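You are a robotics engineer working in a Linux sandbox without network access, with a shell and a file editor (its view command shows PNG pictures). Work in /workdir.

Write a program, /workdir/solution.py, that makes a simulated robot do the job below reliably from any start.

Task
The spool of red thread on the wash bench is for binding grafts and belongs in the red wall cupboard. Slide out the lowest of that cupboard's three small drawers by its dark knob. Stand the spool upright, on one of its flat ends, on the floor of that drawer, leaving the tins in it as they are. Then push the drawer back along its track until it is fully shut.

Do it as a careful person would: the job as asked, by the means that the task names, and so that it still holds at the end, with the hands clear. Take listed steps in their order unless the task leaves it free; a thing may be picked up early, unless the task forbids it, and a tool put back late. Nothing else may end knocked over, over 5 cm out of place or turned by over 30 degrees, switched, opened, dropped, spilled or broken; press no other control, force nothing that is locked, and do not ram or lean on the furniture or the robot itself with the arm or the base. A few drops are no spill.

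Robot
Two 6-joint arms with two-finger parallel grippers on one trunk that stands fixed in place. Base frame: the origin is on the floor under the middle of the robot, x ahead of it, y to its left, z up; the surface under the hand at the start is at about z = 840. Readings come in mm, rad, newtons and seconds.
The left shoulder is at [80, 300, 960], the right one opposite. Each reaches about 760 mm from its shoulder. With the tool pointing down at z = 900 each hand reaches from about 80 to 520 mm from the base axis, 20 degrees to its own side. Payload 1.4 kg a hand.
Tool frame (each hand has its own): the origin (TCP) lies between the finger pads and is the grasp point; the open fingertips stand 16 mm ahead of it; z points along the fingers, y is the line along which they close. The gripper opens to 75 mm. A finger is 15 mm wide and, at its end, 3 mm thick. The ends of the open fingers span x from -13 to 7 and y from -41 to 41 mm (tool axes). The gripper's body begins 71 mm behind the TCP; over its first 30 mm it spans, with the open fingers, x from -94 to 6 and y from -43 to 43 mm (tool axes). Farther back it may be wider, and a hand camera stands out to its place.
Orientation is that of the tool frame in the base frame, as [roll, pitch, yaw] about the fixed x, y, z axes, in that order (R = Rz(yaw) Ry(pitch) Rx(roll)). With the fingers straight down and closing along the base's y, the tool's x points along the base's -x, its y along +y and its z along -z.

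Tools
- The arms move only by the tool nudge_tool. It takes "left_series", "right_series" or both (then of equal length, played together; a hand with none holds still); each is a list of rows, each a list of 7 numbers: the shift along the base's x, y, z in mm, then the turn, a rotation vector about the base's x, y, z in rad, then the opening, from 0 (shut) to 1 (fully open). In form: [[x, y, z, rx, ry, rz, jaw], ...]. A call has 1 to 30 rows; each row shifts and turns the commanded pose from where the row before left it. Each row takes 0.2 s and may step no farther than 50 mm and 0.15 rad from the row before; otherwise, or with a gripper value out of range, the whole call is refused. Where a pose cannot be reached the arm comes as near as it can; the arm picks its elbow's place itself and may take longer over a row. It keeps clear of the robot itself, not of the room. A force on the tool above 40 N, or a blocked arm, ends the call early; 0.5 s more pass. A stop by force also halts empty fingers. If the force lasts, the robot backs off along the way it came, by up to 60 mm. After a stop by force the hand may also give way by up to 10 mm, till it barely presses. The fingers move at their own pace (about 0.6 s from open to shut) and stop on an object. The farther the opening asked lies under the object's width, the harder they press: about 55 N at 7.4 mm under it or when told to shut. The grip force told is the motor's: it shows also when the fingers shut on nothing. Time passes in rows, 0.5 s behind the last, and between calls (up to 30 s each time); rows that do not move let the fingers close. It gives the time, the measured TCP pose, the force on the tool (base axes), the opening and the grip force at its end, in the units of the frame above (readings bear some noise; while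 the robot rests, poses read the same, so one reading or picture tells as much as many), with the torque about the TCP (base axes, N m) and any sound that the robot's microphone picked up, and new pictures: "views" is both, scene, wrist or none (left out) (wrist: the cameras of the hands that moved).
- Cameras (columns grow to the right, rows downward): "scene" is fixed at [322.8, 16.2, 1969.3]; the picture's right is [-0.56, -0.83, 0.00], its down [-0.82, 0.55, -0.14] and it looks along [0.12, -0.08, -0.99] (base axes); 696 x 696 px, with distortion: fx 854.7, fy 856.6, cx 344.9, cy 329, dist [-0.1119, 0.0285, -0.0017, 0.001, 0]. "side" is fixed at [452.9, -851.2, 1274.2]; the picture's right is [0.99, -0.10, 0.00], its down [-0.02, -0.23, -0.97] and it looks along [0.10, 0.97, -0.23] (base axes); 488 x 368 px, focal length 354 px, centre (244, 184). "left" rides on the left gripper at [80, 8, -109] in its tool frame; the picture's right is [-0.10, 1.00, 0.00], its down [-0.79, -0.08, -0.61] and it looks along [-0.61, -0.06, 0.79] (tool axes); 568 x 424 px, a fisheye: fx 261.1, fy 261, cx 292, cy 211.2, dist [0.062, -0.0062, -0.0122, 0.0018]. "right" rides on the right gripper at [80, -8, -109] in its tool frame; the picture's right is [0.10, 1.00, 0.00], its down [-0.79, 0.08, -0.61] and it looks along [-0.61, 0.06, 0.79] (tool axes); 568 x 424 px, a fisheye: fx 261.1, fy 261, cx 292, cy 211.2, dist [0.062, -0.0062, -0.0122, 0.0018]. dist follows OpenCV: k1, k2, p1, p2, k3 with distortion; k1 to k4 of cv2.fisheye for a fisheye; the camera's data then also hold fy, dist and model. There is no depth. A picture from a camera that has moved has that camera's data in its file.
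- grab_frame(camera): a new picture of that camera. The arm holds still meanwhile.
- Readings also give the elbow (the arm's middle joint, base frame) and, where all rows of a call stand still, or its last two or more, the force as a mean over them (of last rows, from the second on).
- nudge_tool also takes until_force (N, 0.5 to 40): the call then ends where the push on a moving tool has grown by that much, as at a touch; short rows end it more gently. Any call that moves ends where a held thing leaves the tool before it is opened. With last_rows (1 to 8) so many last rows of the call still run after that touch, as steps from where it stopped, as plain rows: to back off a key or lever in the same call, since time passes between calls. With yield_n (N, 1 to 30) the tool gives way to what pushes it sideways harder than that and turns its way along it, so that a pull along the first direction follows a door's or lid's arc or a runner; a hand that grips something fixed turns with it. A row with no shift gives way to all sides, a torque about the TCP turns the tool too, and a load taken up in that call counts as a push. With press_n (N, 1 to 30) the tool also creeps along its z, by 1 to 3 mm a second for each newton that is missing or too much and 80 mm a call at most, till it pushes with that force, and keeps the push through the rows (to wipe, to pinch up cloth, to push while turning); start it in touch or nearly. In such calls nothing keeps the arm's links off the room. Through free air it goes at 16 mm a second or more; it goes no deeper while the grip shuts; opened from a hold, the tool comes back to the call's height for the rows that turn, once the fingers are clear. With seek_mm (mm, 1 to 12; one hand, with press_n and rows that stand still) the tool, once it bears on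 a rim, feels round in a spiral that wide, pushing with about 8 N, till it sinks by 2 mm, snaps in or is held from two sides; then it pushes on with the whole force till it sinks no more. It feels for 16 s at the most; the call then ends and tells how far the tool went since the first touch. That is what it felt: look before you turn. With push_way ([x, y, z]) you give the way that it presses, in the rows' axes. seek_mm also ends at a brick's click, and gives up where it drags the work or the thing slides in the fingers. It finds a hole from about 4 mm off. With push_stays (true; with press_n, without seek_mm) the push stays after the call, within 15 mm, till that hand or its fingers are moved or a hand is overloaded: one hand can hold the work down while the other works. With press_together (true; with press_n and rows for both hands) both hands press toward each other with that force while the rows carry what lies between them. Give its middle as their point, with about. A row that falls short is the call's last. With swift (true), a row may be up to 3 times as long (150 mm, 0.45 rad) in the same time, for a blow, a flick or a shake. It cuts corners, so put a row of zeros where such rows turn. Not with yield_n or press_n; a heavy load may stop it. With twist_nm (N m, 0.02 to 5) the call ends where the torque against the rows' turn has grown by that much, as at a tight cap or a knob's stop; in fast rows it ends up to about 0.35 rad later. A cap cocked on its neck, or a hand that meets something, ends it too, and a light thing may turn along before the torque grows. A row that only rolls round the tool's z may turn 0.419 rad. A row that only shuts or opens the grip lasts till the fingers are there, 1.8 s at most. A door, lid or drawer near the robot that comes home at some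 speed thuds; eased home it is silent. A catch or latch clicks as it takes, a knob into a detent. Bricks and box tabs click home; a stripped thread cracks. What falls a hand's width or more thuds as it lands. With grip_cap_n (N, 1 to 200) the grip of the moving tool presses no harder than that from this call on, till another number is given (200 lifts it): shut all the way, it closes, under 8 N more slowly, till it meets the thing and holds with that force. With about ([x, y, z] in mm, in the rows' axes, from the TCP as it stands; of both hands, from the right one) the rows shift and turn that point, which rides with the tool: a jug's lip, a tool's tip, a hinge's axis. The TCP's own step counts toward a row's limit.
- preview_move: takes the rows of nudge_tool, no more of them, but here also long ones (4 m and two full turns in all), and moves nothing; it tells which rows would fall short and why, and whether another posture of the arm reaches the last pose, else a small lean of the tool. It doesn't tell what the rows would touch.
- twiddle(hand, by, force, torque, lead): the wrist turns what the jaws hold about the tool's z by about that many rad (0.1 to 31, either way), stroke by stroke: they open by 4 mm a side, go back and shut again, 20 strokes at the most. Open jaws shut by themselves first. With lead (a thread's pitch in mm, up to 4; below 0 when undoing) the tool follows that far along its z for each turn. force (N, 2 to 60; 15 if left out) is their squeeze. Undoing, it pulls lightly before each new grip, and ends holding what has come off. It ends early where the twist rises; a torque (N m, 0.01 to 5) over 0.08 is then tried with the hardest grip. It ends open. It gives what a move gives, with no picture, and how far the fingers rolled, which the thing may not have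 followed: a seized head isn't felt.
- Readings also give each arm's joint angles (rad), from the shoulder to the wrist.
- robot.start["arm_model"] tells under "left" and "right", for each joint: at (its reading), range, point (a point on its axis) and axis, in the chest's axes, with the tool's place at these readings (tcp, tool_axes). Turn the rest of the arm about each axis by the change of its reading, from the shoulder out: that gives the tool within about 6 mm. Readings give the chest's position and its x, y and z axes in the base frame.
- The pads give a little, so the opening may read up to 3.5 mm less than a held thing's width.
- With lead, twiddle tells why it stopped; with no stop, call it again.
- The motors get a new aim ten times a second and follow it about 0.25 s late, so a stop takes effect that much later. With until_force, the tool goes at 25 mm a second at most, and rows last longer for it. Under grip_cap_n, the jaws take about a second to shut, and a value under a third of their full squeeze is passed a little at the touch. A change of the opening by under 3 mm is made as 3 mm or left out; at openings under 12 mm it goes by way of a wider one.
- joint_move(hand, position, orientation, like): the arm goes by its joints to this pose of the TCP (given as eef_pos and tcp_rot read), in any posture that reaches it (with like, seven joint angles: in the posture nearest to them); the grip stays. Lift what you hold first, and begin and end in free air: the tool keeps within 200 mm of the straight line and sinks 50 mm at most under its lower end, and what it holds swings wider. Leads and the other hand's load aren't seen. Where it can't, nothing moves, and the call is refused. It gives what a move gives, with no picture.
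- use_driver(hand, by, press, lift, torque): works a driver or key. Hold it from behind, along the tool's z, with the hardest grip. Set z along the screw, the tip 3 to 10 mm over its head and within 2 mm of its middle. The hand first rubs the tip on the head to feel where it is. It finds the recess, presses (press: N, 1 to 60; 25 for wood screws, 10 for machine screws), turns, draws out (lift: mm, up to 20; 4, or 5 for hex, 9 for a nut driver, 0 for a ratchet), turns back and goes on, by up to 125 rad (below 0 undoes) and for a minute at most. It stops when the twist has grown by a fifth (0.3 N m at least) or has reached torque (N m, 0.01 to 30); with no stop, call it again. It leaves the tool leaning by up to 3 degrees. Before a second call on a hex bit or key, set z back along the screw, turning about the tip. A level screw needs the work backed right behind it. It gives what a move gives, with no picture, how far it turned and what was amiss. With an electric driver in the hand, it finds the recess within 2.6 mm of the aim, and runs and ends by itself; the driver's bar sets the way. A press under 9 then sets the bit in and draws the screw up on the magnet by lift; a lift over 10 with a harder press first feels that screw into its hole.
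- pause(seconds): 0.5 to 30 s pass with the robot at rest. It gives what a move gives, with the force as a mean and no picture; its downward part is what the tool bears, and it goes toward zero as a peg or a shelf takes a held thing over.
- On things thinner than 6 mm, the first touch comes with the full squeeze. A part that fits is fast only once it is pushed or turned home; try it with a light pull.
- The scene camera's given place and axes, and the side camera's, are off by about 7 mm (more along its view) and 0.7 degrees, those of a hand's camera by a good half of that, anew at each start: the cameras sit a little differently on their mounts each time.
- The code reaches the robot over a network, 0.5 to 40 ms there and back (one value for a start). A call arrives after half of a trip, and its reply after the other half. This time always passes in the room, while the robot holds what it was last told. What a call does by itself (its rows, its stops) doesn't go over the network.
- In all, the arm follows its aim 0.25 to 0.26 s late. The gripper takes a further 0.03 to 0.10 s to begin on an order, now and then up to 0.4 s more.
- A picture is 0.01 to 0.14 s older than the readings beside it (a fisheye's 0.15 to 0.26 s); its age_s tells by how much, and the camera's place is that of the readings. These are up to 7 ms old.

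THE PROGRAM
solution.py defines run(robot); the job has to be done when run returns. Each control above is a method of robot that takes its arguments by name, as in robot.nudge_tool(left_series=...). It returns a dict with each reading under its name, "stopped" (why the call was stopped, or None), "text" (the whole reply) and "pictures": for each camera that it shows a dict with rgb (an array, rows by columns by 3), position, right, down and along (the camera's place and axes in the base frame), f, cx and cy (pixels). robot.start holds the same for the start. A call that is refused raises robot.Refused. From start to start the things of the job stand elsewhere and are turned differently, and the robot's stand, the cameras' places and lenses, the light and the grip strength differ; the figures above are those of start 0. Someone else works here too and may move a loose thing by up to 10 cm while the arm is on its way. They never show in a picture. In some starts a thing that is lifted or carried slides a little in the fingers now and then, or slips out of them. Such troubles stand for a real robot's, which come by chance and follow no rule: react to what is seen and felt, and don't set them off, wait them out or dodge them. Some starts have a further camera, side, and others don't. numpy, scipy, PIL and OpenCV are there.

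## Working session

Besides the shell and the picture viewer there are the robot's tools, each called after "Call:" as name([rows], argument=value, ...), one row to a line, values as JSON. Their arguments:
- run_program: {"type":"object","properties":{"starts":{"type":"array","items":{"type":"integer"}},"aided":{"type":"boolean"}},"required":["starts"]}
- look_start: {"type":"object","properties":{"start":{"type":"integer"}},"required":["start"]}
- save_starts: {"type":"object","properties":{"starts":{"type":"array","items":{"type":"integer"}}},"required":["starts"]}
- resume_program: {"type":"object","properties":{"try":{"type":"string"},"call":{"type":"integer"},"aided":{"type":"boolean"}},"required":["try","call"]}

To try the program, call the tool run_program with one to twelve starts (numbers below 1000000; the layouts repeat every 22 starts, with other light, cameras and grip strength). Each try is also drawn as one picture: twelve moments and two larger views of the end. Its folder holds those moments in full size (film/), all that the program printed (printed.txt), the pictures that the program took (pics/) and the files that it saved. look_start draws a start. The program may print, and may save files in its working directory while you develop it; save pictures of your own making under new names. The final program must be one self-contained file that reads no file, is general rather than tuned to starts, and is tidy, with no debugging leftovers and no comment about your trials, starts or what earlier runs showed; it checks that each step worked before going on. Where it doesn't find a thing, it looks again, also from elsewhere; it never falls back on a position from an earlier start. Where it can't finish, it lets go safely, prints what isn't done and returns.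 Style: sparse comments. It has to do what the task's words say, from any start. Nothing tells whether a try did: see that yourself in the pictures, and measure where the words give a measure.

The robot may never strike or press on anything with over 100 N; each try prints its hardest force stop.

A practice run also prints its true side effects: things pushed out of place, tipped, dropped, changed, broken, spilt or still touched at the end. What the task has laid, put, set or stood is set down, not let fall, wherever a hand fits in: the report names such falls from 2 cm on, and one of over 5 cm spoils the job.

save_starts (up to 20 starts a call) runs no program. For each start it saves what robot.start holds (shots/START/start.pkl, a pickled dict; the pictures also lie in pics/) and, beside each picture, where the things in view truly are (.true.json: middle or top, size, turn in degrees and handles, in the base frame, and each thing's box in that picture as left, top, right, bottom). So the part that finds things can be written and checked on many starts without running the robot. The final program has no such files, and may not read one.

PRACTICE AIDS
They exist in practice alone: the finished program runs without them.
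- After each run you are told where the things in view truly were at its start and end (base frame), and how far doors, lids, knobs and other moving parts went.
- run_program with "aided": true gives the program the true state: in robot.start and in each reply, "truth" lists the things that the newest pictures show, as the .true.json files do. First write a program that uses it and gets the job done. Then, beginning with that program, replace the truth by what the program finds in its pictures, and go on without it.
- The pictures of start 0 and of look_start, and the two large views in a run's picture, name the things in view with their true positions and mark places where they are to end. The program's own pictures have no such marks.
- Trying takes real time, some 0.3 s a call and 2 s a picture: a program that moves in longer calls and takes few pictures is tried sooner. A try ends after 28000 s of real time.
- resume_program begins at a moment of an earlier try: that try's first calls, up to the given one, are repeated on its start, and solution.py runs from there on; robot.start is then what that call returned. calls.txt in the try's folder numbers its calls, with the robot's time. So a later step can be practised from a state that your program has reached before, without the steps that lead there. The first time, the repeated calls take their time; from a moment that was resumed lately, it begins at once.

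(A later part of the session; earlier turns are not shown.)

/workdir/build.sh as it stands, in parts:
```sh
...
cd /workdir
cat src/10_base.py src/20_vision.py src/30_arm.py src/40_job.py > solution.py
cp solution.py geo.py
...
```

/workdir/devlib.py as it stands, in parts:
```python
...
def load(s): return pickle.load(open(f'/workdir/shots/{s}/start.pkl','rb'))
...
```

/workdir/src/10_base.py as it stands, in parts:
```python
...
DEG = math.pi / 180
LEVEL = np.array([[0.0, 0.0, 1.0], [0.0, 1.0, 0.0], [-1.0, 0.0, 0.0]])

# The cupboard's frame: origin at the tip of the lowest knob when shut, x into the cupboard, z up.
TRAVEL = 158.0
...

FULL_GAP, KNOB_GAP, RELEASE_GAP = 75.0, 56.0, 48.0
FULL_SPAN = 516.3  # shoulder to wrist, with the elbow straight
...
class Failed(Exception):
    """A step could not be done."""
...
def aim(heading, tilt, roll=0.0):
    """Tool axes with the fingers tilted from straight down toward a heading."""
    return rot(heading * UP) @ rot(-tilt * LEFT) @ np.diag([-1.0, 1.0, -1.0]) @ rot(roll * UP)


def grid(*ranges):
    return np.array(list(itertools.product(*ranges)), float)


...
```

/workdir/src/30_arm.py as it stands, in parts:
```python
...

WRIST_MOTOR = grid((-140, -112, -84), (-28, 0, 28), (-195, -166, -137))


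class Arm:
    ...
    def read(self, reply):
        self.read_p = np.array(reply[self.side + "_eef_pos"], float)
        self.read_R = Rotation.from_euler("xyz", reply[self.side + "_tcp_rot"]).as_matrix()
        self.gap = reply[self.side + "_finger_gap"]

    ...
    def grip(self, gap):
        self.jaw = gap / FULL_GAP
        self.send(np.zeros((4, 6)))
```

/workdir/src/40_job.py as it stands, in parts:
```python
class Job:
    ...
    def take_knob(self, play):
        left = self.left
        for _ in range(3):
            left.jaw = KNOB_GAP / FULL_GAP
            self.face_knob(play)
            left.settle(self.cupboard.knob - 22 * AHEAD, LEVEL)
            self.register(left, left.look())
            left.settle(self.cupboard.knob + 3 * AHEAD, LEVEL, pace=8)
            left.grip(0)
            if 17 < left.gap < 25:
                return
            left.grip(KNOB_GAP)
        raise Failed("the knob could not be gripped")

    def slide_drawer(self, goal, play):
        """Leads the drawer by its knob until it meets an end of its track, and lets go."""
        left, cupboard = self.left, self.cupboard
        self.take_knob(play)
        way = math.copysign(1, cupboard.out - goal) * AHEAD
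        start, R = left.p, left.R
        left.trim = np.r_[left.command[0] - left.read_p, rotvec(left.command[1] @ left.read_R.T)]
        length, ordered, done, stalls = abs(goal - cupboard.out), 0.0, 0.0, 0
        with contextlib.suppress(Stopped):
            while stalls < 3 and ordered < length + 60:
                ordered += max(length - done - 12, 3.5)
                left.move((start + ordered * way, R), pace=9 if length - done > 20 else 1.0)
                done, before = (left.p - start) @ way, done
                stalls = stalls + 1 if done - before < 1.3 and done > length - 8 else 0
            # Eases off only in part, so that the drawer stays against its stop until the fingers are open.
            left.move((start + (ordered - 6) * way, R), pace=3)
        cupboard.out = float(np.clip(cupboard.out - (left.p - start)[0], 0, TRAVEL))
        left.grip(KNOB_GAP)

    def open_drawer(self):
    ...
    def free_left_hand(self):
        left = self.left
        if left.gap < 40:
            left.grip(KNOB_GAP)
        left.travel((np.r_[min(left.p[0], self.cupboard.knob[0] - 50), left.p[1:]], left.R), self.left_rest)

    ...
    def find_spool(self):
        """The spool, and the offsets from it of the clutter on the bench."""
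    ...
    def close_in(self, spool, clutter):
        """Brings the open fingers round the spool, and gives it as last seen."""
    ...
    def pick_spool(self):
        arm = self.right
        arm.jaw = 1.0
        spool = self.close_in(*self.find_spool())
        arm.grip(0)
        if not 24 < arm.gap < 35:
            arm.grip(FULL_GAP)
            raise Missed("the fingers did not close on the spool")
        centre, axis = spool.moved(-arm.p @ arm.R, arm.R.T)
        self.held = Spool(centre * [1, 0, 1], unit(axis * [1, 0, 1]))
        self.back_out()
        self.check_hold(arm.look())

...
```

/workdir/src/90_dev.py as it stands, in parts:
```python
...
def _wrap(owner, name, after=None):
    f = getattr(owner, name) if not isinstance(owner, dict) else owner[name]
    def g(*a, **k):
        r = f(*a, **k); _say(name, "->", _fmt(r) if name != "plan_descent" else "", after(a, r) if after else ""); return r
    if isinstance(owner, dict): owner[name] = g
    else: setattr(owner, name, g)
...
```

View /workdir/tmp/b5042.png

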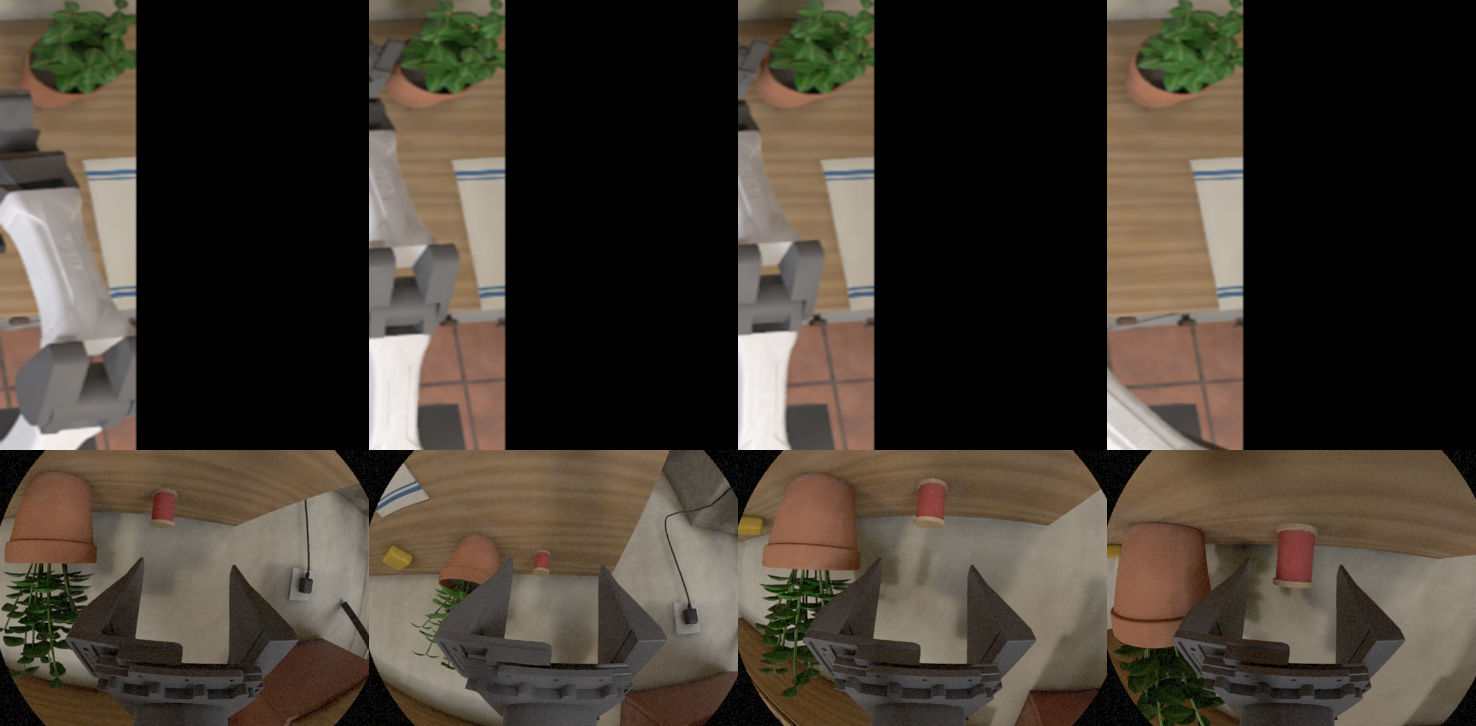

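```bash
cd /workdir && cat src/92_resume.py src/93_force.py build.sh && python3 - <<'EOF'
import re
def sub(f,a,b,n=1):
    s=open(f).read(); assert s.count(a)>=1,(f,a); 
    if n: assert s.count(a)==n,(a,s.count(a))
    open(f,'w').write(s.replace(a,b))
sub('src/10_base.py','LEVEL = np.array([[0.0, 0.0, 1.0], [0.0, 1.0, 0.0], [-1.0, 0.0, 0.0]])\n','')
sub('src/10_base.py','FULL_GAP, KNOB_GAP, RELEASE_GAP = 75.0, 56.0, 48.0','FULL_GAP, NARROW_GAP, RELEASE_GAP = 75.0, 56.0, 48.0')
sub('src/30_arm.py','WRIST_MOTOR = grid((-140, -112, -84), (-28, 0, 28), (-195, -166, -137))\n',
 'WRIST_MOTOR = grid((-140, -112, -84), (-28, 0, 28), (-195, -166, -137))\nKNOB_AXES = aim(0, 96 * DEG)  # pointing a little upward adds to the reach\n')
sub('src/40_job.py','LEVEL','KNOB_AXES',0)
sub('src/40_job.py','KNOB_GAP','NARROW_GAP',0)
sub('src/40_job.py','''                done, before = (left.p - start) @ way, done
                stalls = stalls + 1 if done - before < 1.3 and done > length - 8 else 0
''','''                done, before = max(done, (left.p - start) @ way), done
                stalls = stalls + 1 if done - before < 1.3 and done > length - 16 else 0
''')
sub('src/40_job.py','''(left.p - start)[0], 0, TRAVEL))
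        left.grip(NARROW_GAP)
''','''(left.p - start)[0], 0, TRAVEL))
        self.release_knob()
''')
sub('src/40_job.py','''                return
            left.grip(NARROW_GAP)
        raise Failed("the knob could not be gripped")
''','''                return
            self.release_knob()
        raise Failed("the knob could not be gripped")

    def release_knob(self):
        for _ in range(3):
            if self.left.gap > 40:
                return
            with contextlib.suppress(Stopped):
                self.left.grip(NARROW_GAP)
        raise Failed("the fingers did not open")
''')
sub('src/40_job.py','''        if left.gap < 40:
            left.grip(NARROW_GAP)
        left.travel''','''        self.release_knob()
        left.travel''')
sub('src/40_job.py','''        arm.jaw = 1.0
        spool = self.close_in(*self.find_spool())
        arm.grip(0)
        if not 24 < arm.gap < 35:
            arm.grip(FULL_GAP)
''','''        arm.jaw = 1.0
        spool, clutter = self.find_spool()
        by_plant = spool.upright and self.leaves.query(spool.centre[:2])[0] < 85
        gap = NARROW_GAP if by_plant else FULL_GAP
        arm.jaw = gap / FULL_GAP
        spool = self.close_in(spool, clutter)
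        arm.grip(0)
        if not 24 < arm.gap < 35:
            arm.grip(gap)
''')
EOF
cat >> src/90_dev.py <<'EOF'
_wrap(Job, "find_spool", lambda a, r: "leaves %.0f n %d" % (a[0].leaves.query(r[0].centre[:2])[0], a[0].leaves.n))
EOF
./build.sh && python3 lint.py; ./build.sh dev src/92_resume.py
```

```text
# ---- rig: goes on from a moment with the drawer open
class _Resumed:
    def __init__(s, r):
        s.r, s.Refused = r, r.Refused
        s.start = dict(r.pause(seconds=0.5))
        s.start["chest position"] = [0, 0, 960.0]
        s.start["pictures"] = {k: r.grab_frame(camera=k)["pictures"][k] for k in ("left", "right")}
        s.truth = r.grab_frame(camera="scene")["truth"]
    def __getattr__(s, n): return getattr(s.r, n)
_run2 = run
def _go(robot):
    job = Job(robot)
    job.bench = 840.0
    job.left_rest[0][2], job.right_rest[0][2] = 1090, 1030
    d = [t for t in robot.r.truth if t["name"] == "grafting drawer"][0]
    job.cupboard.origin, job.cupboard.out = np.array(d["centre"]) + [d["now"] - 99.5, 0, -1], 158.0
    job.find_cupboard = job.open_drawer = lambda: None
    print(job.run())
_run = _go
def run(robot):
    _run2(_Resumed(robot))


# ---- rig: only rolled grips for a far spool
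_go_ = Job.grip_options
def _only(s, spool):
    o = _go_(s, spool)
    return [k for k in o if abs(k[1][2]) >= 35 and k[1][1] >= 66 and k[3][2] >= 8] if spool.upright and spool.centre[0] > 700 else o
Job.grip_options = _only
#!/bin/bash
cd /workdir
cat src/10_base.py src/20_vision.py src/30_arm.py src/40_job.py > solution.py
cp solution.py geo.py
[ "$1" = dev ] && cat src/90_dev.py $2 >> solution.py
cd tmp && python3 -c "import sys; sys.path.insert(0,'..'); import solution"
1080 lines
```

Call:
resume_program(try="039_start5042", call=43, aided=true)

```text
start 5042: the program ran to its end; ended at 186 s after 81 calls; force stops 0; side effects: none; picture: runs/045_start5042/film.png
truly, at the start (base frame, mm): grafting drawer middle [692.0, 20.0, 1158.0], slid to 0.0 (shut 0.0, open 158.0); thread spool middle [679.0, -305.0, 862.0], turned -140.0 degrees; soap tablet middle [420.0, -305.0, 849.0], turned -78.0 degrees; soap tablet middle [420.0, -250.0, 849.0], turned -90.0 degrees; soap tablet middle [490.0, -305.0, 849.0], turned -54.0 degrees; soap tablet middle [490.0, -250.0, 849.0], turned -66.0 degrees; well pump switch middle [476.0, 375.0, 752.0], turned to -30.0 degrees (shut -30.0, open 30.0); priming cock middle [515.0, 482.0, 830.0], turned to -0.0 degrees (shut 0.0, open 90.0); peg drawer middle [523.0, -406.0, 702.0], slid to 0.0 (shut 0.0, open 360.0); dish cloth middle [440.0, -566.0, 841.0], its own corners [[308.0, -494.0, 841.0], [309.0, -498.0, 843.0], [569.0, -498.0, 843.0], [570.0, -497.0, 841.0]], 53% lying open; pot of basil middle [710.0, -471.0, 965.0], turned -90.0 degrees
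truly, at the end (base frame, mm): grafting drawer middle [692.0, 20.0, 1158.0], slid to -0.0 (shut 0.0, open 158.0); thread spool middle [720.0, -74.0, 1161.0], turned -118.0 degrees; soap tablet middle [420.0, -305.0, 849.0], turned -78.0 degrees; soap tablet middle [420.0, -250.0, 849.0], turned -90.0 degrees; soap tablet middle [490.0, -305.0, 849.0], turned -54.0 degrees; soap tablet middle [490.0, -250.0, 849.0], turned -66.0 degrees; dish cloth middle [440.0, -566.0, 841.0], its own corners [[308.0, -494.0, 841.0], [309.0, -498.0, 843.0], [569.0, -498.0, 843.0], [570.0, -497.0, 841.0]], 53% lying open; peg drawer middle [523.0, -406.0, 702.0], slid to 0.0 (shut 0.0, open 360.0); pot of basil middle [710.0, -471.0, 965.0], turned -90.0 degrees; well pump switch middle [476.0, 375.0, 752.0], turned to -30.0 degrees (shut -30.0, open 30.0); plant tag drawer middle [692.0, 20.0, 1247.0], slid to 0.0 (shut 0.0, open 158.0); priming cock middle [515.0, 482.0, 830.0], turned to -0.0 degrees (shut 0.0, open 90.0); button drawer middle [736.0, -283.0, 1276.0], slid to 0.0 (shut 0.0, open 115.0); elastic drawer middle [736.0, -398.0, 1276.0], slid to 0.0 (shut 0.0, open 115.0); raffia drawer middle [692.0, 20.0, 1335.0], slid to 0.0 (shut 0.0, open 158.0)
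truly, parts that move: grafting drawer slides from 0 (shut) to 158 (open) mm: 0 at the start, 0 to 158.4 on the way, -0 at the end; well pump switch turns from -30 (shut) to 30 (open) degrees: -30 at the start, -30 to -30 on the way, -30 at the end; priming cock turns from 0 (shut) to 90 (open) degrees: -0 at the start, -0 to -0 on the way, -0 at the end; peg drawer slides from 0 (shut) to 360 (open) mm: 0 at the start, 0 to 0 on the way, 0 at the end; plant tag drawer slides from 0 (shut) to 158 (open) mm: 0 at the start, 0 to 0 on the way, 0 at the end; raffia drawer slides from 0 (shut) to 158 (open) mm: 0 at the start, 0 to 0 on the way, 0 at the end; button drawer slides from 0 (shut) to 115 (open) mm: 0 at the start, 0 to 0 on the way, 0 at the end; elastic drawer slides from 0 (shut) to 115 (open) mm: 0 at the start, 0 to 0 on the way, 0 at the end
[]
```

```bash
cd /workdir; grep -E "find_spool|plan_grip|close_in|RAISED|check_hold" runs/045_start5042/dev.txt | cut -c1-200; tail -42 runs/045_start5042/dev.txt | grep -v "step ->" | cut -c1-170
sed -i 's/t_pos_placeholder//' /dev/null; python3 - <<'EOF'
import glob,json,numpy as np
for n in range(22):
    t=json.load(open(glob.glob(f'shots/{n}/pics/*scene.true.json')[0])); t=t if isinstance(t,list) else t.get('things',t)
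    g=lambda k:[np.array(x['centre']) for x in t if x['name']==k]
    s,p=g('thread spool'),g('pot of basil')
    print(n, s[0][:2] if s else None, round(np.linalg.norm((s[0]-p[0])[:2])) if s and p else None, end='; ')
EOF
```

```text
77 find_spool -> (([ 744.8 -348.4  862. ], [0. 0. 1.]), (5732, 2)) leaves 68 n 525
77 plan_grip -> (R(h-14 t59 r0), [[  0.2  -0.   17.1] [ -5.5   1.4  47.1] [-32.7   8.1  72.1]]) 
81 plan_grip -> (R(h-14 t58 r0), [[  0.3  -0.1  17.1] [ -5.5   1.4  47.1] [-32.7   8.2  72.1]]) 
88 close_in -> ([ 743.5 -346.2  862. ], [0. 0. 1.]) 
94 check_hold -> None [16.2  0.1  7.7] axis tilt 58.4 roll 0.2
105 check_hold -> None [16.   0.3  8. ] axis tilt 58.5 roll 0.6
107 check_hold -> None [15.9 -0.   8.2] axis tilt 58.4 roll 0.6
109 check_hold -> None [16.  -0.1  8.1] axis tilt 58.9 roll 0.8
141   #52 r 15 p [444.7, -268.6, 1310.8] F [1.7, 1.5, 2.7] gap 47.5  []
145   #53 r 16 p [402.7, -331.4, 1034.0] F [-0.2, 0.7, 1.0] gap 47.5  []
145   #54 grab_frame {'camera': 'scene'} [([562.0, -74.0, 1161.0], 0)] [158.3]
145 best_fit -> ([ 3.2 -1.4 -0.3 -0.  -0.  -0.   0.1], [[71. 72.] [26. 42.] [18. 20.]]) turn [-0.1 -0.  -0.1]
145 spool_stands -> True 
148   #55 l 12 p [377.2, 24.2, 1151.4] F [-1.4, 3.9, -1.5] gap 55.9  []
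149   #56 l 2 p [378.2, 21.4, 1155.6] F [-1.2, 3.4, -0.9] gap 55.9  []
149   #57 grab_frame {'camera': 'left'} [([562.0, -74.0, 1161.0], 0)] [158.3]
149 best_fit -> ([ 11.6   4.9 -10.2   0.    0.    0.    3.3], [[31. 32.] [12. 14.] [ 0.  0.]]) turn [1.5 2.8 0.4]
149 register -> True left bias [ 15.7   3.4 -15.3] twist [1.5 2.8 0.4] mount [-4.8 -1.5  2.3] out 161.4 origin [ 591.9   20.  1157. ]
150   #58 l 4 p [390.8, 16.2, 1170.5] F [-2.0, 2.9, -1.3] gap 55.9  []
151   #59 l 2 p [392.0, 16.3, 1173.9] F [-1.4, 1.5, -0.9] gap 55.9  []
151   #60 grab_frame {'camera': 'left'} [([562.0, -74.0, 1161.0], 0)] [158.3]
151 best_fit -> ([-0.9 -2.  -0.9 -0.   0.  -0.  -0. ], [[27. 28.] [13. 14.] [ 0.  0.]]) turn [-0.3  0.2 -0.6]
151 register -> True left bias [ 15.    0.9 -16.4] twist [ 1.2  3.  -0.2] mount [-5.  -1.5  2.3] out 161.4 origin [ 591.9   20.  1157. ]
153   #61 l 6 p [418.0, 20.2, 1175.6] F [-2.6, 3.1, -2.0] gap 55.9  []
154   #62 l 2 p [419.7, 18.5, 1172.4] F [-1.7, 2.4, -1.8] gap 55.9  []
156   #63 l 4 p [419.8, 18.5, 1172.3] F [-2.0, 2.7, 0.4] gap 21.3  []
162   #64 l 26 p [563.8, 19.3, 1175.5] F [-8.6, 6.2, 0.1] gap 21.3  []
164   #65 l 10 p [568.7, 19.3, 1175.6] F [-8.0, 4.4, 0.5] gap 21.3  []
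166   #66 l 7 p [571.5, 19.3, 1175.6] F [-9.4, 4.5, 1.1] gap 21.3  []
168   #67 l 7 p [574.3, 19.3, 1175.7] F [-8.1, 4.1, 0.5] gap 21.3  []
170   #68 l 7 p [577.7, 19.4, 1175.8] F [-7.7, 3.9, 0.5] gap 21.3  []
172   #69 l 7 p [579.2, 19.5, 1175.4] F [-13.0, 6.6, -0.4] gap 21.3  []
174   #70 l 7 p [579.8, 19.6, 1175.4] F [-16.5, 7.8, -0.5] gap 21.3  []
175   #71 l 7 p [580.2, 19.6, 1174.7] F [-19.7, 8.4, 0.4] gap 21.3  []
177   #72 l 7 p [580.7, 19.7, 1174.4] F [-20.8, 8.3, 0.4] gap 21.3  []
179   #73 l 5 p [580.2, 19.3, 1175.1] F [-9.9, 1.2, 1.9] gap 21.3  []
180   #74 l 4 p [582.4, 23.5, 1177.9] F [-9.0, 2.4, 1.9] gap 55.5  []
183   #75 l 9 p [468.6, 16.9, 1169.8] F [2.3, -0.8, 1.0] gap 56.2  []
183   #76 grab_frame {'camera': 'left'} [([720.0, -74.0, 1161.0], 0)] [-0.0]
183 best_fit -> ([ 5.3  0.9 -2.4 -0.   0.   0.  -0.3], [[69. 72.] [40. 42.] [29. 29.]]) turn [-0.4  0.2  0.4]
183 register -> True left bias [ 20.7   3.1 -19.1] twist [0.8 3.2 0.2] mount [-5.  -1.4  2.3] out 0.6 origin [ 591.9   20.  1157. ]
186   #77 l 13 p [368.6, 197.7, 1108.9] F [1.7, -3.0, 2.2] gap 56.2  []
0 [ 549. -297.] 276; 1 [ 658. -311.] 168; 2 [ 645. -303.] 180; 3 [ 590. -206.] 291; 4 [ 679. -305.] 169; 5 [ 536. -266.] 269; 6 [ 476. -237.] 331; 7 [ 682. -296.] 177; 8 [ 727. -216.] 256; 9 [ 625. -248.] 239; 10 [ 637. -320.] 236; 11 [ 584. -263.] 312; 12 [ 602. -219.] 274; 13 [ 779. -279.] 252; 14 [ 617. -254.] 236; 15 [ 668. -288.] 188; 16 [ 518. -217.] 318; 17 [ 750. -241.] 230; 18 [ 657. -292.] 251; 19 [ 760. -250.] 221; 20 [ 713. -324.] 147; 21 [ 578. -300.] 257; sed: couldn't edit /dev/null: not a regular file
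```

```bash
cd /workdir && ./build.sh dev && sed -i 's/\[0\] < 85$/[0] < 900/' solution.py && grep -n "by_plant =" solution.py; python3 -c "print([(n,n%22) for n in (700,722,744,714,715,702,724,708)])"
```

```text
924:        by_plant = spool.upright and self.leaves.query(spool.centre[:2])[0] < 900
[(700, 18), (722, 18), (744, 18), (714, 10), (715, 11), (702, 20), (724, 20), (708, 4)]
```

Call:
run_program(starts=[700,722,744,714,715,702,724,708], aided=true)

```text
start 700: the program ran to its end; ended at 173 s after 111 calls; force stops 0; side effects: none; picture: runs/046_start700/film.png
truly, at the start (base frame, mm): grafting drawer middle [742.0, -30.0, 1158.0], slid to 0.0 (shut 0.0, open 158.0); thread spool middle [657.0, -292.0, 862.0], turned 124.0 degrees; soap tablet middle [440.0, -334.0, 849.0], turned -90.0 degrees; soap tablet middle [440.0, -389.0, 849.0], turned -78.0 degrees; soap tablet middle [510.0, -334.0, 849.0], turned -66.0 degrees; soap tablet middle [510.0, -389.0, 849.0], turned -54.0 degrees; well pump switch middle [526.0, 325.0, 752.0], turned to -30.0 degrees (shut -30.0, open 30.0); priming cock middle [565.0, 432.0, 830.0], turned to -0.0 degrees (shut 0.0, open 90.0); peg drawer middle [573.0, -456.0, 702.0], slid to 0.0 (shut 0.0, open 360.0); dish cloth middle [490.0, -616.0, 841.0], its own corners [[358.0, -544.0, 841.0], [359.0, -548.0, 843.0], [619.0, -548.0, 843.0], [620.0, -547.0, 841.0]], 53% lying open; hand pump lever middle [220.0, 636.0, 993.0], turned to -0.0 degrees (shut 0.0, open 35.0); pot of basil middle [760.0, -521.0, 965.0], turned -90.0 degrees; suction valve middle [385.0, 600.0, 580.0], turned to 90.0 degrees (shut 0.0, open 90.0)
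truly, at the end (base frame, mm): grafting drawer middle [742.0, -30.0, 1158.0], slid to -0.0 (shut 0.0, open 158.0); thread spool middle [771.0, -125.0, 1161.0], turned 135.0 degrees; soap tablet middle [440.0, -334.0, 849.0], turned -90.0 degrees; soap tablet middle [440.0, -389.0, 849.0], turned -78.0 degrees; soap tablet middle [510.0, -334.0, 849.0], turned -66.0 degrees; soap tablet middle [510.0, -389.0, 849.0], turned -54.0 degrees; dish cloth middle [490.0, -616.0, 841.0], its own corners [[358.0, -544.0, 841.0], [359.0, -548.0, 843.0], [619.0, -548.0, 843.0], [620.0, -547.0, 841.0]], 53% lying open; well pump switch middle [526.0, 325.0, 752.0], turned to -30.0 degrees (shut -30.0, open 30.0); peg drawer middle [573.0, -456.0, 702.0], slid to 0.0 (shut 0.0, open 360.0); priming cock middle [565.0, 432.0, 830.0], turned to -0.0 degrees (shut 0.0, open 90.0); pot of basil middle [760.0, -521.0, 965.0], turned -90.0 degrees
truly, parts that move: grafting drawer slides from 0 (shut) to 158 (open) mm: 0 at the start, 0 to 158.4 on the way, -0 at the end; well pump switch turns from -30 (shut) to 30 (open) degrees: -30 at the start, -30 to -30 on the way, -30 at the end; priming cock turns from 0 (shut) to 90 (open) degrees: -0 at the start, -0 to -0 on the way, -0 at the end; peg drawer slides from 0 (shut) to 360 (open) mm: 0 at the start, 0 to 0 on the way, 0 at the end; hand pump lever turns from 0 (shut) to 35 (open) degrees: -0 at the start, -0 to -0 on the way, -0 at the end; suction valve turns from 0 (shut) to 90 (open) degrees: 90 at the start, 90 to 90 on the way, 90 at the end; plant tag drawer slides from 0 (shut) to 158 (open) mm: 0 at the start, 0 to 0 on the way, 0 at the end; raffia drawer slides from 0 (shut) to 158 (open) mm: 0 at the start, 0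 to 0 on the way, 0 at the end
Done: the spool stands in the drawer, and that is shut.

start 722: the program ran to its end; ended at 170 s after 110 calls; force stops 0; side effects: none; picture: runs/046_start722/film.png
truly, at the start (base frame, mm): grafting drawer middle [742.0, -30.0, 1158.0], slid to 0.0 (shut 0.0, open 158.0); thread spool middle [657.0, -292.0, 862.0], turned 124.0 degrees; soap tablet middle [440.0, -334.0, 849.0], turned -90.0 degrees; soap tablet middle [440.0, -389.0, 849.0], turned -78.0 degrees; soap tablet middle [510.0, -334.0, 849.0], turned -66.0 degrees; soap tablet middle [510.0, -389.0, 849.0], turned -54.0 degrees; well pump switch middle [526.0, 325.0, 752.0], turned to -30.0 degrees (shut -30.0, open 30.0); peg drawer middle [573.0, -456.0, 702.0], slid to 0.0 (shut 0.0, open 360.0); dish cloth middle [490.0, -616.0, 841.0], its own corners [[358.0, -544.0, 841.0], [359.0, -548.0, 843.0], [619.0, -548.0, 843.0], [620.0, -547.0, 841.0]], 53% lying open; hand pump lever middle [220.0, 636.0, 993.0], turned to -0.0 degrees (shut 0.0, open 35.0); pot of basil middle [760.0, -521.0, 965.0], turned -90.0 degrees; suction valve middle [385.0, 600.0, 580.0], turned to 90.0 degrees (shut 0.0, open 90.0)
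truly, at the end (base frame, mm): grafting drawer middle [742.0, -30.0, 1158.0], slid to -0.0 (shut 0.0, open 158.0); thread spool middle [771.0, -123.0, 1161.0], turned 133.0 degrees; soap tablet middle [440.0, -334.0, 849.0], turned -90.0 degrees; soap tablet middle [440.0, -389.0, 849.0], turned -78.0 degrees; soap tablet middle [510.0, -334.0, 849.0], turned -66.0 degrees; soap tablet middle [510.0, -389.0, 849.0], turned -54.0 degrees; dish cloth middle [490.0, -616.0, 841.0], its own corners [[358.0, -544.0, 841.0], [359.0, -548.0, 843.0], [619.0, -548.0, 843.0], [620.0, -547.0, 841.0]], 53% lying open; well pump switch middle [526.0, 325.0, 752.0], turned to -30.0 degrees (shut -30.0, open 30.0); priming cock middle [565.0, 432.0, 830.0], turned to -0.0 degrees (shut 0.0, open 90.0); peg drawer middle [573.0, -456.0, 702.0], slid to 0.0 (shut 0.0, open 360.0); pot of basil middle [760.0, -521.0, 965.0], turned -90.0 degrees; plant tag drawer middle [742.0, -30.0, 1247.0], slid to 0.0 (shut 0.0, open 158.0)
truly, parts that move: grafting drawer slides from 0 (shut) to 158 (open) mm: 0 at the start, 0 to 158.4 on the way, -0 at the end; well pump switch turns from -30 (shut) to 30 (open) degrees: -30 at the start, -30 to -30 on the way, -30 at the end; peg drawer slides from 0 (shut) to 360 (open) mm: 0 at the start, 0 to 0 on the way, 0 at the end; hand pump lever turns from 0 (shut) to 35 (open) degrees: -0 at the start, -0 to -0 on the way, -0 at the end; suction valve turns from 0 (shut) to 90 (open) degrees: 90 at the start, 90 to 90 on the way, 90 at the end; priming cock turns from 0 (shut) to 90 (open) degrees: -0 at the start, -0 to -0 on the way, -0 at the end; plant tag drawer slides from 0 (shut) to 158 (open) mm: 0 at the start, 0 to 0 on the way, 0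 at the end; raffia drawer slides from 0 (shut) to 158 (open) mm: 0 at the start, 0 to 0 on the way, 0 at the end
Done: the spool stands in the drawer, and that is shut.

start 744: the program ran to its end; ended at 171 s after 109 calls; force stops 0; side effects: none; picture: runs/046_start744/film.png
truly, at the start (base frame, mm): grafting drawer middle [742.0, -30.0, 1158.0], slid to 0.0 (shut 0.0, open 158.0); thread spool middle [657.0, -292.0, 862.0], turned 124.0 degrees; soap tablet middle [440.0, -334.0, 849.0], turned -90.0 degrees; soap tablet middle [440.0, -389.0, 849.0], turned -78.0 degrees; soap tablet middle [510.0, -334.0, 849.0], turned -66.0 degrees; soap tablet middle [510.0, -389.0, 849.0], turned -54.0 degrees; well pump switch middle [526.0, 325.0, 752.0], turned to -30.0 degrees (shut -30.0, open 30.0); peg drawer middle [573.0, -456.0, 702.0], slid to 0.0 (shut 0.0, open 360.0); dish cloth middle [490.0, -616.0, 841.0], its own corners [[358.0, -544.0, 841.0], [359.0, -548.0, 843.0], [619.0, -548.0, 843.0], [620.0, -547.0, 841.0]], 53% lying open; hand pump lever middle [220.0, 636.0, 993.0], turned to -0.0 degrees (shut 0.0, open 35.0); pot of basil middle [760.0, -521.0, 965.0], turned -90.0 degrees; suction valve middle [385.0, 600.0, 580.0], turned to 90.0 degrees (shut 0.0, open 90.0)
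truly, at the end (base frame, mm): grafting drawer middle [742.0, -30.0, 1158.0], slid to -0.0 (shut 0.0, open 158.0); thread spool middle [765.0, -126.0, 1161.0], turned 137.0 degrees; soap tablet middle [440.0, -334.0, 849.0], turned -90.0 degrees; soap tablet middle [440.0, -389.0, 849.0], turned -78.0 degrees; soap tablet middle [510.0, -334.0, 849.0], turned -66.0 degrees; soap tablet middle [510.0, -389.0, 849.0], turned -54.0 degrees; dish cloth middle [490.0, -616.0, 841.0], its own corners [[358.0, -544.0, 841.0], [359.0, -548.0, 843.0], [619.0, -548.0, 843.0], [620.0, -547.0, 841.0]], 53% lying open; well pump switch middle [526.0, 325.0, 752.0], turned to -30.0 degrees (shut -30.0, open 30.0); peg drawer middle [573.0, -456.0, 702.0], slid to 0.0 (shut 0.0, open 360.0); priming cock middle [565.0, 432.0, 830.0], turned to -0.0 degrees (shut 0.0, open 90.0); pot of basil middle [760.0, -521.0, 965.0], turned -90.0 degrees; plant tag drawer middle [742.0, -30.0, 1247.0], slid to 0.0 (shut 0.0, open 158.0)
truly, parts that move: grafting drawer slides from 0 (shut) to 158 (open) mm: 0 at the start, 0 to 158.4 on the way, -0 at the end; well pump switch turns from -30 (shut) to 30 (open) degrees: -30 at the start, -30 to -30 on the way, -30 at the end; peg drawer slides from 0 (shut) to 360 (open) mm: 0 at the start, 0 to 0 on the way, 0 at the end; hand pump lever turns from 0 (shut) to 35 (open) degrees: -0 at the start, -0 to -0 on the way, -0 at the end; suction valve turns from 0 (shut) to 90 (open) degrees: 90 at the start, 90 to 90 on the way, 90 at the end; priming cock turns from 0 (shut) to 90 (open) degrees: -0 at the start, -0 to -0 on the way, -0 at the end; plant tag drawer slides from 0 (shut) to 158 (open) mm: 0 at the start, 0 to 0 on the way, 0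 at the end; raffia drawer slides from 0 (shut) to 158 (open) mm: 0 at the start, 0 to 0 on the way, 0 at the end
Done: the spool stands in the drawer, and that is shut.

start 714: the program ran to its end; ended at 182 s after 117 calls; force stops 0; side effects: none; picture: runs/046_start714/film.png
truly, at the start (base frame, mm): grafting drawer middle [742.0, -30.0, 1158.0], slid to 0.0 (shut 0.0, open 158.0); thread spool middle [637.0, -320.0, 862.0], turned -86.0 degrees; soap tablet middle [440.0, -414.0, 849.0], turned -90.0 degrees; soap tablet middle [510.0, -414.0, 849.0], turned -66.0 degrees; soap tablet middle [440.0, -469.0, 849.0], turned -78.0 degrees; well pump switch middle [526.0, 325.0, 752.0], turned to -30.0 degrees (shut -30.0, open 30.0); soap tablet middle [510.0, -469.0, 849.0], turned -54.0 degrees; priming cock middle [565.0, 432.0, 830.0], turned to -0.0 degrees (shut 0.0, open 90.0); peg drawer middle [573.0, -456.0, 702.0], slid to 0.0 (shut 0.0, open 360.0); dish cloth middle [490.0, -616.0, 841.0], its own corners [[358.0, -544.0, 841.0], [359.0, -548.0, 843.0], [619.0, -548.0, 843.0], [620.0, -547.0, 841.0]], 53% lying open; hand pump lever middle [220.0, 636.0, 993.0], turned to -0.0 degrees (shut 0.0, open 35.0); pot of basil middle [760.0, -521.0, 965.0], turned -90.0 degrees; suction valve middle [385.0, 600.0, 580.0], turned to 90.0 degrees (shut 0.0, open 90.0)
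truly, at the end (base frame, mm): grafting drawer middle [742.0, -30.0, 1158.0], slid to -0.0 (shut 0.0, open 158.0); thread spool middle [775.0, -124.0, 1161.0], turned -67.0 degrees; soap tablet middle [440.0, -414.0, 849.0], turned -90.0 degrees; soap tablet middle [510.0, -414.0, 849.0], turned -66.0 degrees; soap tablet middle [440.0, -469.0, 849.0], turned -78.0 degrees; soap tablet middle [510.0, -469.0, 849.0], turned -54.0 degrees; dish cloth middle [490.0, -616.0, 841.0], its own corners [[358.0, -544.0, 841.0], [359.0, -548.0, 843.0], [619.0, -548.0, 843.0], [620.0, -547.0, 841.0]], 53% lying open; well pump switch middle [526.0, 325.0, 752.0], turned to -30.0 degrees (shut -30.0, open 30.0); priming cock middle [565.0, 432.0, 830.0], turned to -0.0 degrees (shut 0.0, open 90.0); peg drawer middle [573.0, -456.0, 702.0], slid to 0.0 (shut 0.0, open 360.0); pot of basil middle [760.0, -521.0, 965.0], turned -90.0 degrees
truly, parts that move: grafting drawer slides from 0 (shut) to 158 (open) mm: 0 at the start, 0 to 158.4 on the way, -0 at the end; well pump switch turns from -30 (shut) to 30 (open) degrees: -30 at the start, -30 to -30 on the way, -30 at the end; priming cock turns from 0 (shut) to 90 (open) degrees: -0 at the start, -0 to -0 on the way, -0 at the end; peg drawer slides from 0 (shut) to 360 (open) mm: 0 at the start, 0 to 0 on the way, 0 at the end; hand pump lever turns from 0 (shut) to 35 (open) degrees: -0 at the start, -0 to -0 on the way, -0 at the end; suction valve turns from 0 (shut) to 90 (open) degrees: 90 at the start, 90 to 90 on the way, 90 at the end; plant tag drawer slides from 0 (shut) to 158 (open) mm: 0 at the start, 0 to 0 on the way, 0 at the end; raffia drawer slides from 0 (shut) to 158 (open) mm: 0 at the start, 0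 to 0 on the way, 0 at the end
Done: the spool stands in the drawer, and that is shut.

start 715: the program ran to its end; ended at 171 s after 107 calls; force stops 0; side effects: none; picture: runs/046_start715/film.png
truly, at the start (base frame, mm): grafting drawer middle [742.0, -30.0, 1158.0], slid to 0.0 (shut 0.0, open 158.0); thread spool middle [584.0, -263.0, 862.0], turned 129.0 degrees; soap tablet middle [440.0, -363.0, 849.0], turned -90.0 degrees; soap tablet middle [440.0, -418.0, 849.0], turned -78.0 degrees; soap tablet middle [510.0, -363.0, 849.0], turned -66.0 degrees; soap tablet middle [510.0, -418.0, 849.0], turned -54.0 degrees; well pump switch middle [526.0, 325.0, 752.0], turned to -30.0 degrees (shut -30.0, open 30.0); peg drawer middle [573.0, -456.0, 702.0], slid to 0.0 (shut 0.0, open 360.0); dish cloth middle [490.0, -616.0, 841.0], its own corners [[358.0, -544.0, 841.0], [359.0, -548.0, 843.0], [619.0, -548.0, 843.0], [620.0, -547.0, 841.0]], 53% lying open; pot of basil middle [760.0, -521.0, 965.0], turned -90.0 degrees; suction valve middle [385.0, 600.0, 580.0], turned to 90.0 degrees (shut 0.0, open 90.0)
truly, at the end (base frame, mm): grafting drawer middle [742.0, -30.0, 1158.0], slid to -0.0 (shut 0.0, open 158.0); thread spool middle [780.0, -122.0, 1161.0], turned 122.0 degrees; soap tablet middle [440.0, -363.0, 849.0], turned -90.0 degrees; soap tablet middle [440.0, -418.0, 849.0], turned -78.0 degrees; soap tablet middle [510.0, -363.0, 849.0], turned -66.0 degrees; soap tablet middle [510.0, -418.0, 849.0], turned -54.0 degrees; dish cloth middle [490.0, -616.0, 841.0], its own corners [[358.0, -544.0, 841.0], [359.0, -548.0, 843.0], [619.0, -548.0, 843.0], [620.0, -547.0, 841.0]], 53% lying open; peg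 drawer middle [573.0, -456.0, 702.0], slid to 0.0 (shut 0.0, open 360.0); well pump switch middle [526.0, 325.0, 752.0], turned to -30.0 degrees (shut -30.0, open 30.0); priming cock middle [565.0, 432.0, 830.0], turned to -0.0 degrees (shut 0.0, open 90.0); pot of basil middle [760.0, -521.0, 965.0], turned -90.0 degrees
truly, parts that move: grafting drawer slides from 0 (shut) to 158 (open) mm: 0 at the start, 0 to 158.4 on the way, -0 at the end; well pump switch turns from -30 (shut) to 30 (open) degrees: -30 at the start, -30 to -30 on the way, -30 at the end; peg drawer slides from 0 (shut) to 360 (open) mm: 0 at the start, 0 to 0 on the way, 0 at the end; suction valve turns from 0 (shut) to 90 (open) degrees: 90 at the start, 90 to 90 on the way, 90 at the end; plant tag drawer slides from 0 (shut) to 158 (open) mm: 0 at the start, 0 to 0 on the way, 0 at the end; raffia drawer slides from 0 (shut) to 158 (open) mm: 0 at the start, 0 to 0 on the way, 0 at the end; button drawer slides from 0 (shut) to 115 (open) mm: 0 at the start, 0 to 0 on the way, 0 at the end; priming cock turns from 0 (shut) to 90 (open) degrees: -0 at the start, -0 to -0 on the way, -0 at the end
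Done: the spool stands in the drawer, and that is shut.

start 702: the program ran to its end; ended at 169 s after 109 calls; force stops 0; side effects: none; picture: runs/046_start702/film.png
truly, at the start (base frame, mm): grafting drawer middle [692.0, 20.0, 1158.0], slid to 0.0 (shut 0.0, open 158.0); thread spool middle [713.0, -324.0, 862.0], turned 89.0 degrees; soap tablet middle [390.0, -353.0, 849.0], turned -90.0 degrees; soap tablet middle [460.0, -353.0, 849.0], turned -66.0 degrees; soap tablet middle [390.0, -408.0, 849.0], turned -78.0 degrees; soap tablet middle [460.0, -408.0, 849.0], turned -54.0 degrees; well pump switch middle [476.0, 375.0, 752.0], turned to -30.0 degrees (shut -30.0, open 30.0); priming cock middle [515.0, 482.0, 830.0], turned to -0.0 degrees (shut 0.0, open 90.0); peg drawer middle [523.0, -406.0, 702.0], slid to 0.0 (shut 0.0, open 360.0); dish cloth middle [440.0, -566.0, 841.0], its own corners [[308.0, -494.0, 841.0], [309.0, -498.0, 843.0], [569.0, -498.0, 843.0], [570.0, -497.0, 841.0]], 53% lying open; pot of basil middle [710.0, -471.0, 965.0], turned -90.0 degrees
truly, at the end (base frame, mm): grafting drawer middle [692.0, 20.0, 1158.0], slid to 0.0 (shut 0.0, open 158.0); thread spool middle [717.0, -76.0, 1161.0], turned 93.0 degrees; soap tablet middle [390.0, -353.0, 849.0], turned -90.0 degrees; soap tablet middle [460.0, -353.0, 849.0], turned -66.0 degrees; soap tablet middle [390.0, -408.0, 849.0], turned -78.0 degrees; soap tablet middle [460.0, -408.0, 849.0], turned -54.0 degrees; dish cloth middle [440.0, -566.0, 841.0], its own corners [[308.0, -494.0, 841.0], [309.0, -498.0, 843.0], [569.0, -498.0, 843.0], [570.0, -497.0, 841.0]], 53% lying open; peg drawer middle [523.0, -406.0, 702.0],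 slid to 0.0 (shut 0.0, open 360.0); pot of basil middle [710.0, -471.0, 965.0], turned -90.0 degrees; plant tag drawer middle [692.0, 20.0, 1247.0], slid to 0.0 (shut 0.0, open 158.0); well pump switch middle [476.0, 375.0, 752.0], turned to -30.0 degrees (shut -30.0, open 30.0); priming cock middle [515.0, 482.0, 830.0], turned to -0.0 degrees (shut 0.0, open 90.0); raffia drawer middle [692.0, 20.0, 1335.0], slid to 0.0 (shut 0.0, open 158.0); button drawer middle [736.0, -283.0, 1276.0], slid to 0.0 (shut 0.0, open 115.0); elastic drawer middle [736.0, -398.0, 1276.0], slid to 0.0 (shut 0.0, open 115.0)
truly, parts that move: grafting drawer slides from 0 (shut) to 158 (open) mm: 0 at the start, 0 to 158.4 on the way, 0 at the end; well pump switch turns from -30 (shut) to 30 (open) degrees: -30 at the start, -30 to -30 on the way, -30 at the end; priming cock turns from 0 (shut) to 90 (open) degrees: -0 at the start, -0 to -0 on the way, -0 at the end; peg drawer slides from 0 (shut) to 360 (open) mm: 0 at the start, 0 to 0 on the way, 0 at the end; plant tag drawer slides from 0 (shut) to 158 (open) mm: 0 at the start, 0 to 0 on the way, 0 at the end; raffia drawer slides from 0 (shut) to 158 (open) mm: 0 at the start, 0 to 0 on the way, 0 at the end; button drawer slides from 0 (shut) to 115 (open) mm: 0 at the start, 0 to 0 on the way, 0 at the end; elastic drawer slides from 0 (shut) to 115 (open) mm: 0 at the start, 0 to 0 on the way, 0 at the end
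Done: the spool stands in the drawer, and that is shut.

start 724: the program ran to its end; ended at 169 s after 107 calls; force stops 0; side effects: none; picture: runs/046_start724/film.png
truly, at the start (base frame, mm): grafting drawer middle [692.0, 20.0, 1158.0], slid to 0.0 (shut 0.0, open 158.0); thread spool middle [713.0, -324.0, 862.0], turned 89.0 degrees; soap tablet middle [390.0, -353.0, 849.0], turned -90.0 degrees; soap tablet middle [460.0, -353.0, 849.0], turned -66.0 degrees; soap tablet middle [390.0, -408.0, 849.0], turned -78.0 degrees; soap tablet middle [460.0, -408.0, 849.0], turned -54.0 degrees; well pump switch middle [476.0, 375.0, 752.0], turned to -30.0 degrees (shut -30.0, open 30.0); priming cock middle [515.0, 482.0, 830.0], turned to -0.0 degrees (shut 0.0, open 90.0); peg drawer middle [523.0, -406.0, 702.0], slid to 0.0 (shut 0.0, open 360.0); dish cloth middle [440.0, -566.0, 841.0], its own corners [[308.0, -494.0, 841.0], [309.0, -498.0, 843.0], [569.0, -498.0, 843.0], [570.0, -497.0, 841.0]], 53% lying open; pot of basil middle [710.0, -471.0, 965.0], turned -90.0 degrees
truly, at the end (base frame, mm): grafting drawer middle [692.0, 20.0, 1158.0], slid to 0.0 (shut 0.0, open 158.0); thread spool middle [718.0, -75.0, 1161.0], turned 86.0 degrees; soap tablet middle [390.0, -353.0, 849.0], turned -90.0 degrees; soap tablet middle [460.0, -353.0, 849.0], turned -66.0 degrees; soap tablet middle [390.0, -408.0, 849.0], turned -78.0 degrees; soap tablet middle [460.0, -408.0, 849.0], turned -54.0 degrees; dish cloth middle [440.0, -566.0, 841.0], its own corners [[308.0, -494.0, 841.0], [309.0, -498.0, 843.0], [569.0, -498.0, 843.0], [570.0, -497.0, 841.0]], 53% lying open; peg drawer middle [523.0, -406.0, 702.0],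 slid to 0.0 (shut 0.0, open 360.0); plant tag drawer middle [692.0, 20.0, 1247.0], slid to 0.0 (shut 0.0, open 158.0); pot of basil middle [710.0, -471.0, 965.0], turned -90.0 degrees; well pump switch middle [476.0, 375.0, 752.0], turned to -30.0 degrees (shut -30.0, open 30.0); priming cock middle [515.0, 482.0, 830.0], turned to -0.0 degrees (shut 0.0, open 90.0); raffia drawer middle [692.0, 20.0, 1335.0], slid to 0.0 (shut 0.0, open 158.0); button drawer middle [736.0, -283.0, 1276.0], slid to 0.0 (shut 0.0, open 115.0); elastic drawer middle [736.0, -398.0, 1276.0], slid to 0.0 (shut 0.0, open 115.0)
truly, parts that move: grafting drawer slides from 0 (shut) to 158 (open) mm: 0 at the start, 0 to 158.4 on the way, 0 at the end; well pump switch turns from -30 (shut) to 30 (open) degrees: -30 at the start, -30 to -30 on the way, -30 at the end; priming cock turns from 0 (shut) to 90 (open) degrees: -0 at the start, -0 to -0 on the way, -0 at the end; peg drawer slides from 0 (shut) to 360 (open) mm: 0 at the start, 0 to 0 on the way, 0 at the end; plant tag drawer slides from 0 (shut) to 158 (open) mm: 0 at the start, 0 to 0 on the way, 0 at the end; raffia drawer slides from 0 (shut) to 158 (open) mm: 0 at the start, 0 to 0 on the way, 0 at the end; button drawer slides from 0 (shut) to 115 (open) mm: 0 at the start, 0 to 0 on the way, 0 at the end; elastic drawer slides from 0 (shut) to 115 (open) mm: 0 at the start, 0 to 0 on the way, 0 at the end
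Done: the spool stands in the drawer, and that is shut.

start 708: the program ran to its end; ended at 168 s after 108 calls; force stops 0; side effects: none; picture: runs/046_start708/film.png
truly, at the start (base frame, mm): grafting drawer middle [692.0, 20.0, 1158.0], slid to 0.0 (shut 0.0, open 158.0); thread spool middle [679.0, -305.0, 862.0], turned -140.0 degrees; soap tablet middle [420.0, -305.0, 849.0], turned -78.0 degrees; soap tablet middle [420.0, -250.0, 849.0], turned -90.0 degrees; soap tablet middle [490.0, -305.0, 849.0], turned -54.0 degrees; soap tablet middle [490.0, -250.0, 849.0], turned -66.0 degrees; well pump switch middle [476.0, 375.0, 752.0], turned to -30.0 degrees (shut -30.0, open 30.0); priming cock middle [515.0, 482.0, 830.0], turned to -0.0 degrees (shut 0.0, open 90.0); peg drawer middle [523.0, -406.0, 702.0], slid to 0.0 (shut 0.0, open 360.0); dish cloth middle [440.0, -566.0, 841.0], its own corners [[308.0, -494.0, 841.0], [309.0, -498.0, 843.0], [569.0, -498.0, 843.0], [570.0, -497.0, 841.0]], 53% lying open; pot of basil middle [710.0, -471.0, 965.0], turned -90.0 degrees
truly, at the end (base frame, mm): grafting drawer middle [692.0, 20.0, 1158.0], slid to -0.0 (shut 0.0, open 158.0); thread spool middle [720.0, -77.0, 1161.0], turned -147.0 degrees; soap tablet middle [420.0, -305.0, 849.0], turned -78.0 degrees; soap tablet middle [490.0, -305.0, 849.0], turned -54.0 degrees; soap tablet middle [420.0, -250.0, 849.0], turned -90.0 degrees; soap tablet middle [490.0, -250.0, 849.0], turned -66.0 degrees; dish cloth middle [440.0, -566.0, 841.0], its own corners [[308.0, -494.0, 841.0], [309.0, -498.0, 843.0], [569.0, -498.0, 843.0], [570.0, -497.0, 841.0]], 53% lying open; pot of basil middle [710.0, -471.0, 965.0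], turned -90.0 degrees; plant tag drawer middle [692.0, 20.0, 1247.0], slid to 0.0 (shut 0.0, open 158.0); well pump switch middle [476.0, 375.0, 752.0], turned to -30.0 degrees (shut -30.0, open 30.0); priming cock middle [515.0, 482.0, 830.0], turned to -0.0 degrees (shut 0.0, open 90.0); button drawer middle [736.0, -283.0, 1276.0], slid to 0.0 (shut 0.0, open 115.0); elastic drawer middle [736.0, -398.0, 1276.0], slid to 0.0 (shut 0.0, open 115.0); raffia drawer middle [692.0, 20.0, 1335.0], slid to 0.0 (shut 0.0, open 158.0); thimble drawer middle [736.0, -513.0, 1276.0], slid to 0.0 (shut 0.0, open 115.0)
truly, parts that move: grafting drawer slides from 0 (shut) to 158 (open) mm: 0 at the start, 0 to 158.4 on the way, -0 at the end; well pump switch turns from -30 (shut) to 30 (open) degrees: -30 at the start, -30 to -30 on the way, -30 at the end; priming cock turns from 0 (shut) to 90 (open) degrees: -0 at the start, -0 to -0 on the way, -0 at the end; peg drawer slides from 0 (shut) to 360 (open) mm: 0 at the start, 0 to 0 on the way, 0 at the end; plant tag drawer slides from 0 (shut) to 158 (open) mm: 0 at the start, 0 to 0 on the way, 0 at the end; raffia drawer slides from 0 (shut) to 158 (open) mm: 0 at the start, 0 to 0 on the way, 0 at the end; button drawer slides from 0 (shut) to 115 (open) mm: 0 at the start, 0 to 0 on the way, 0 at the end; elastic drawer slides from 0 (shut) to 115 (open) mm: 0 at the start, 0 to 0 on the way, 0 at the end
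Done: the spool stands in the drawer, and that is shut.
```

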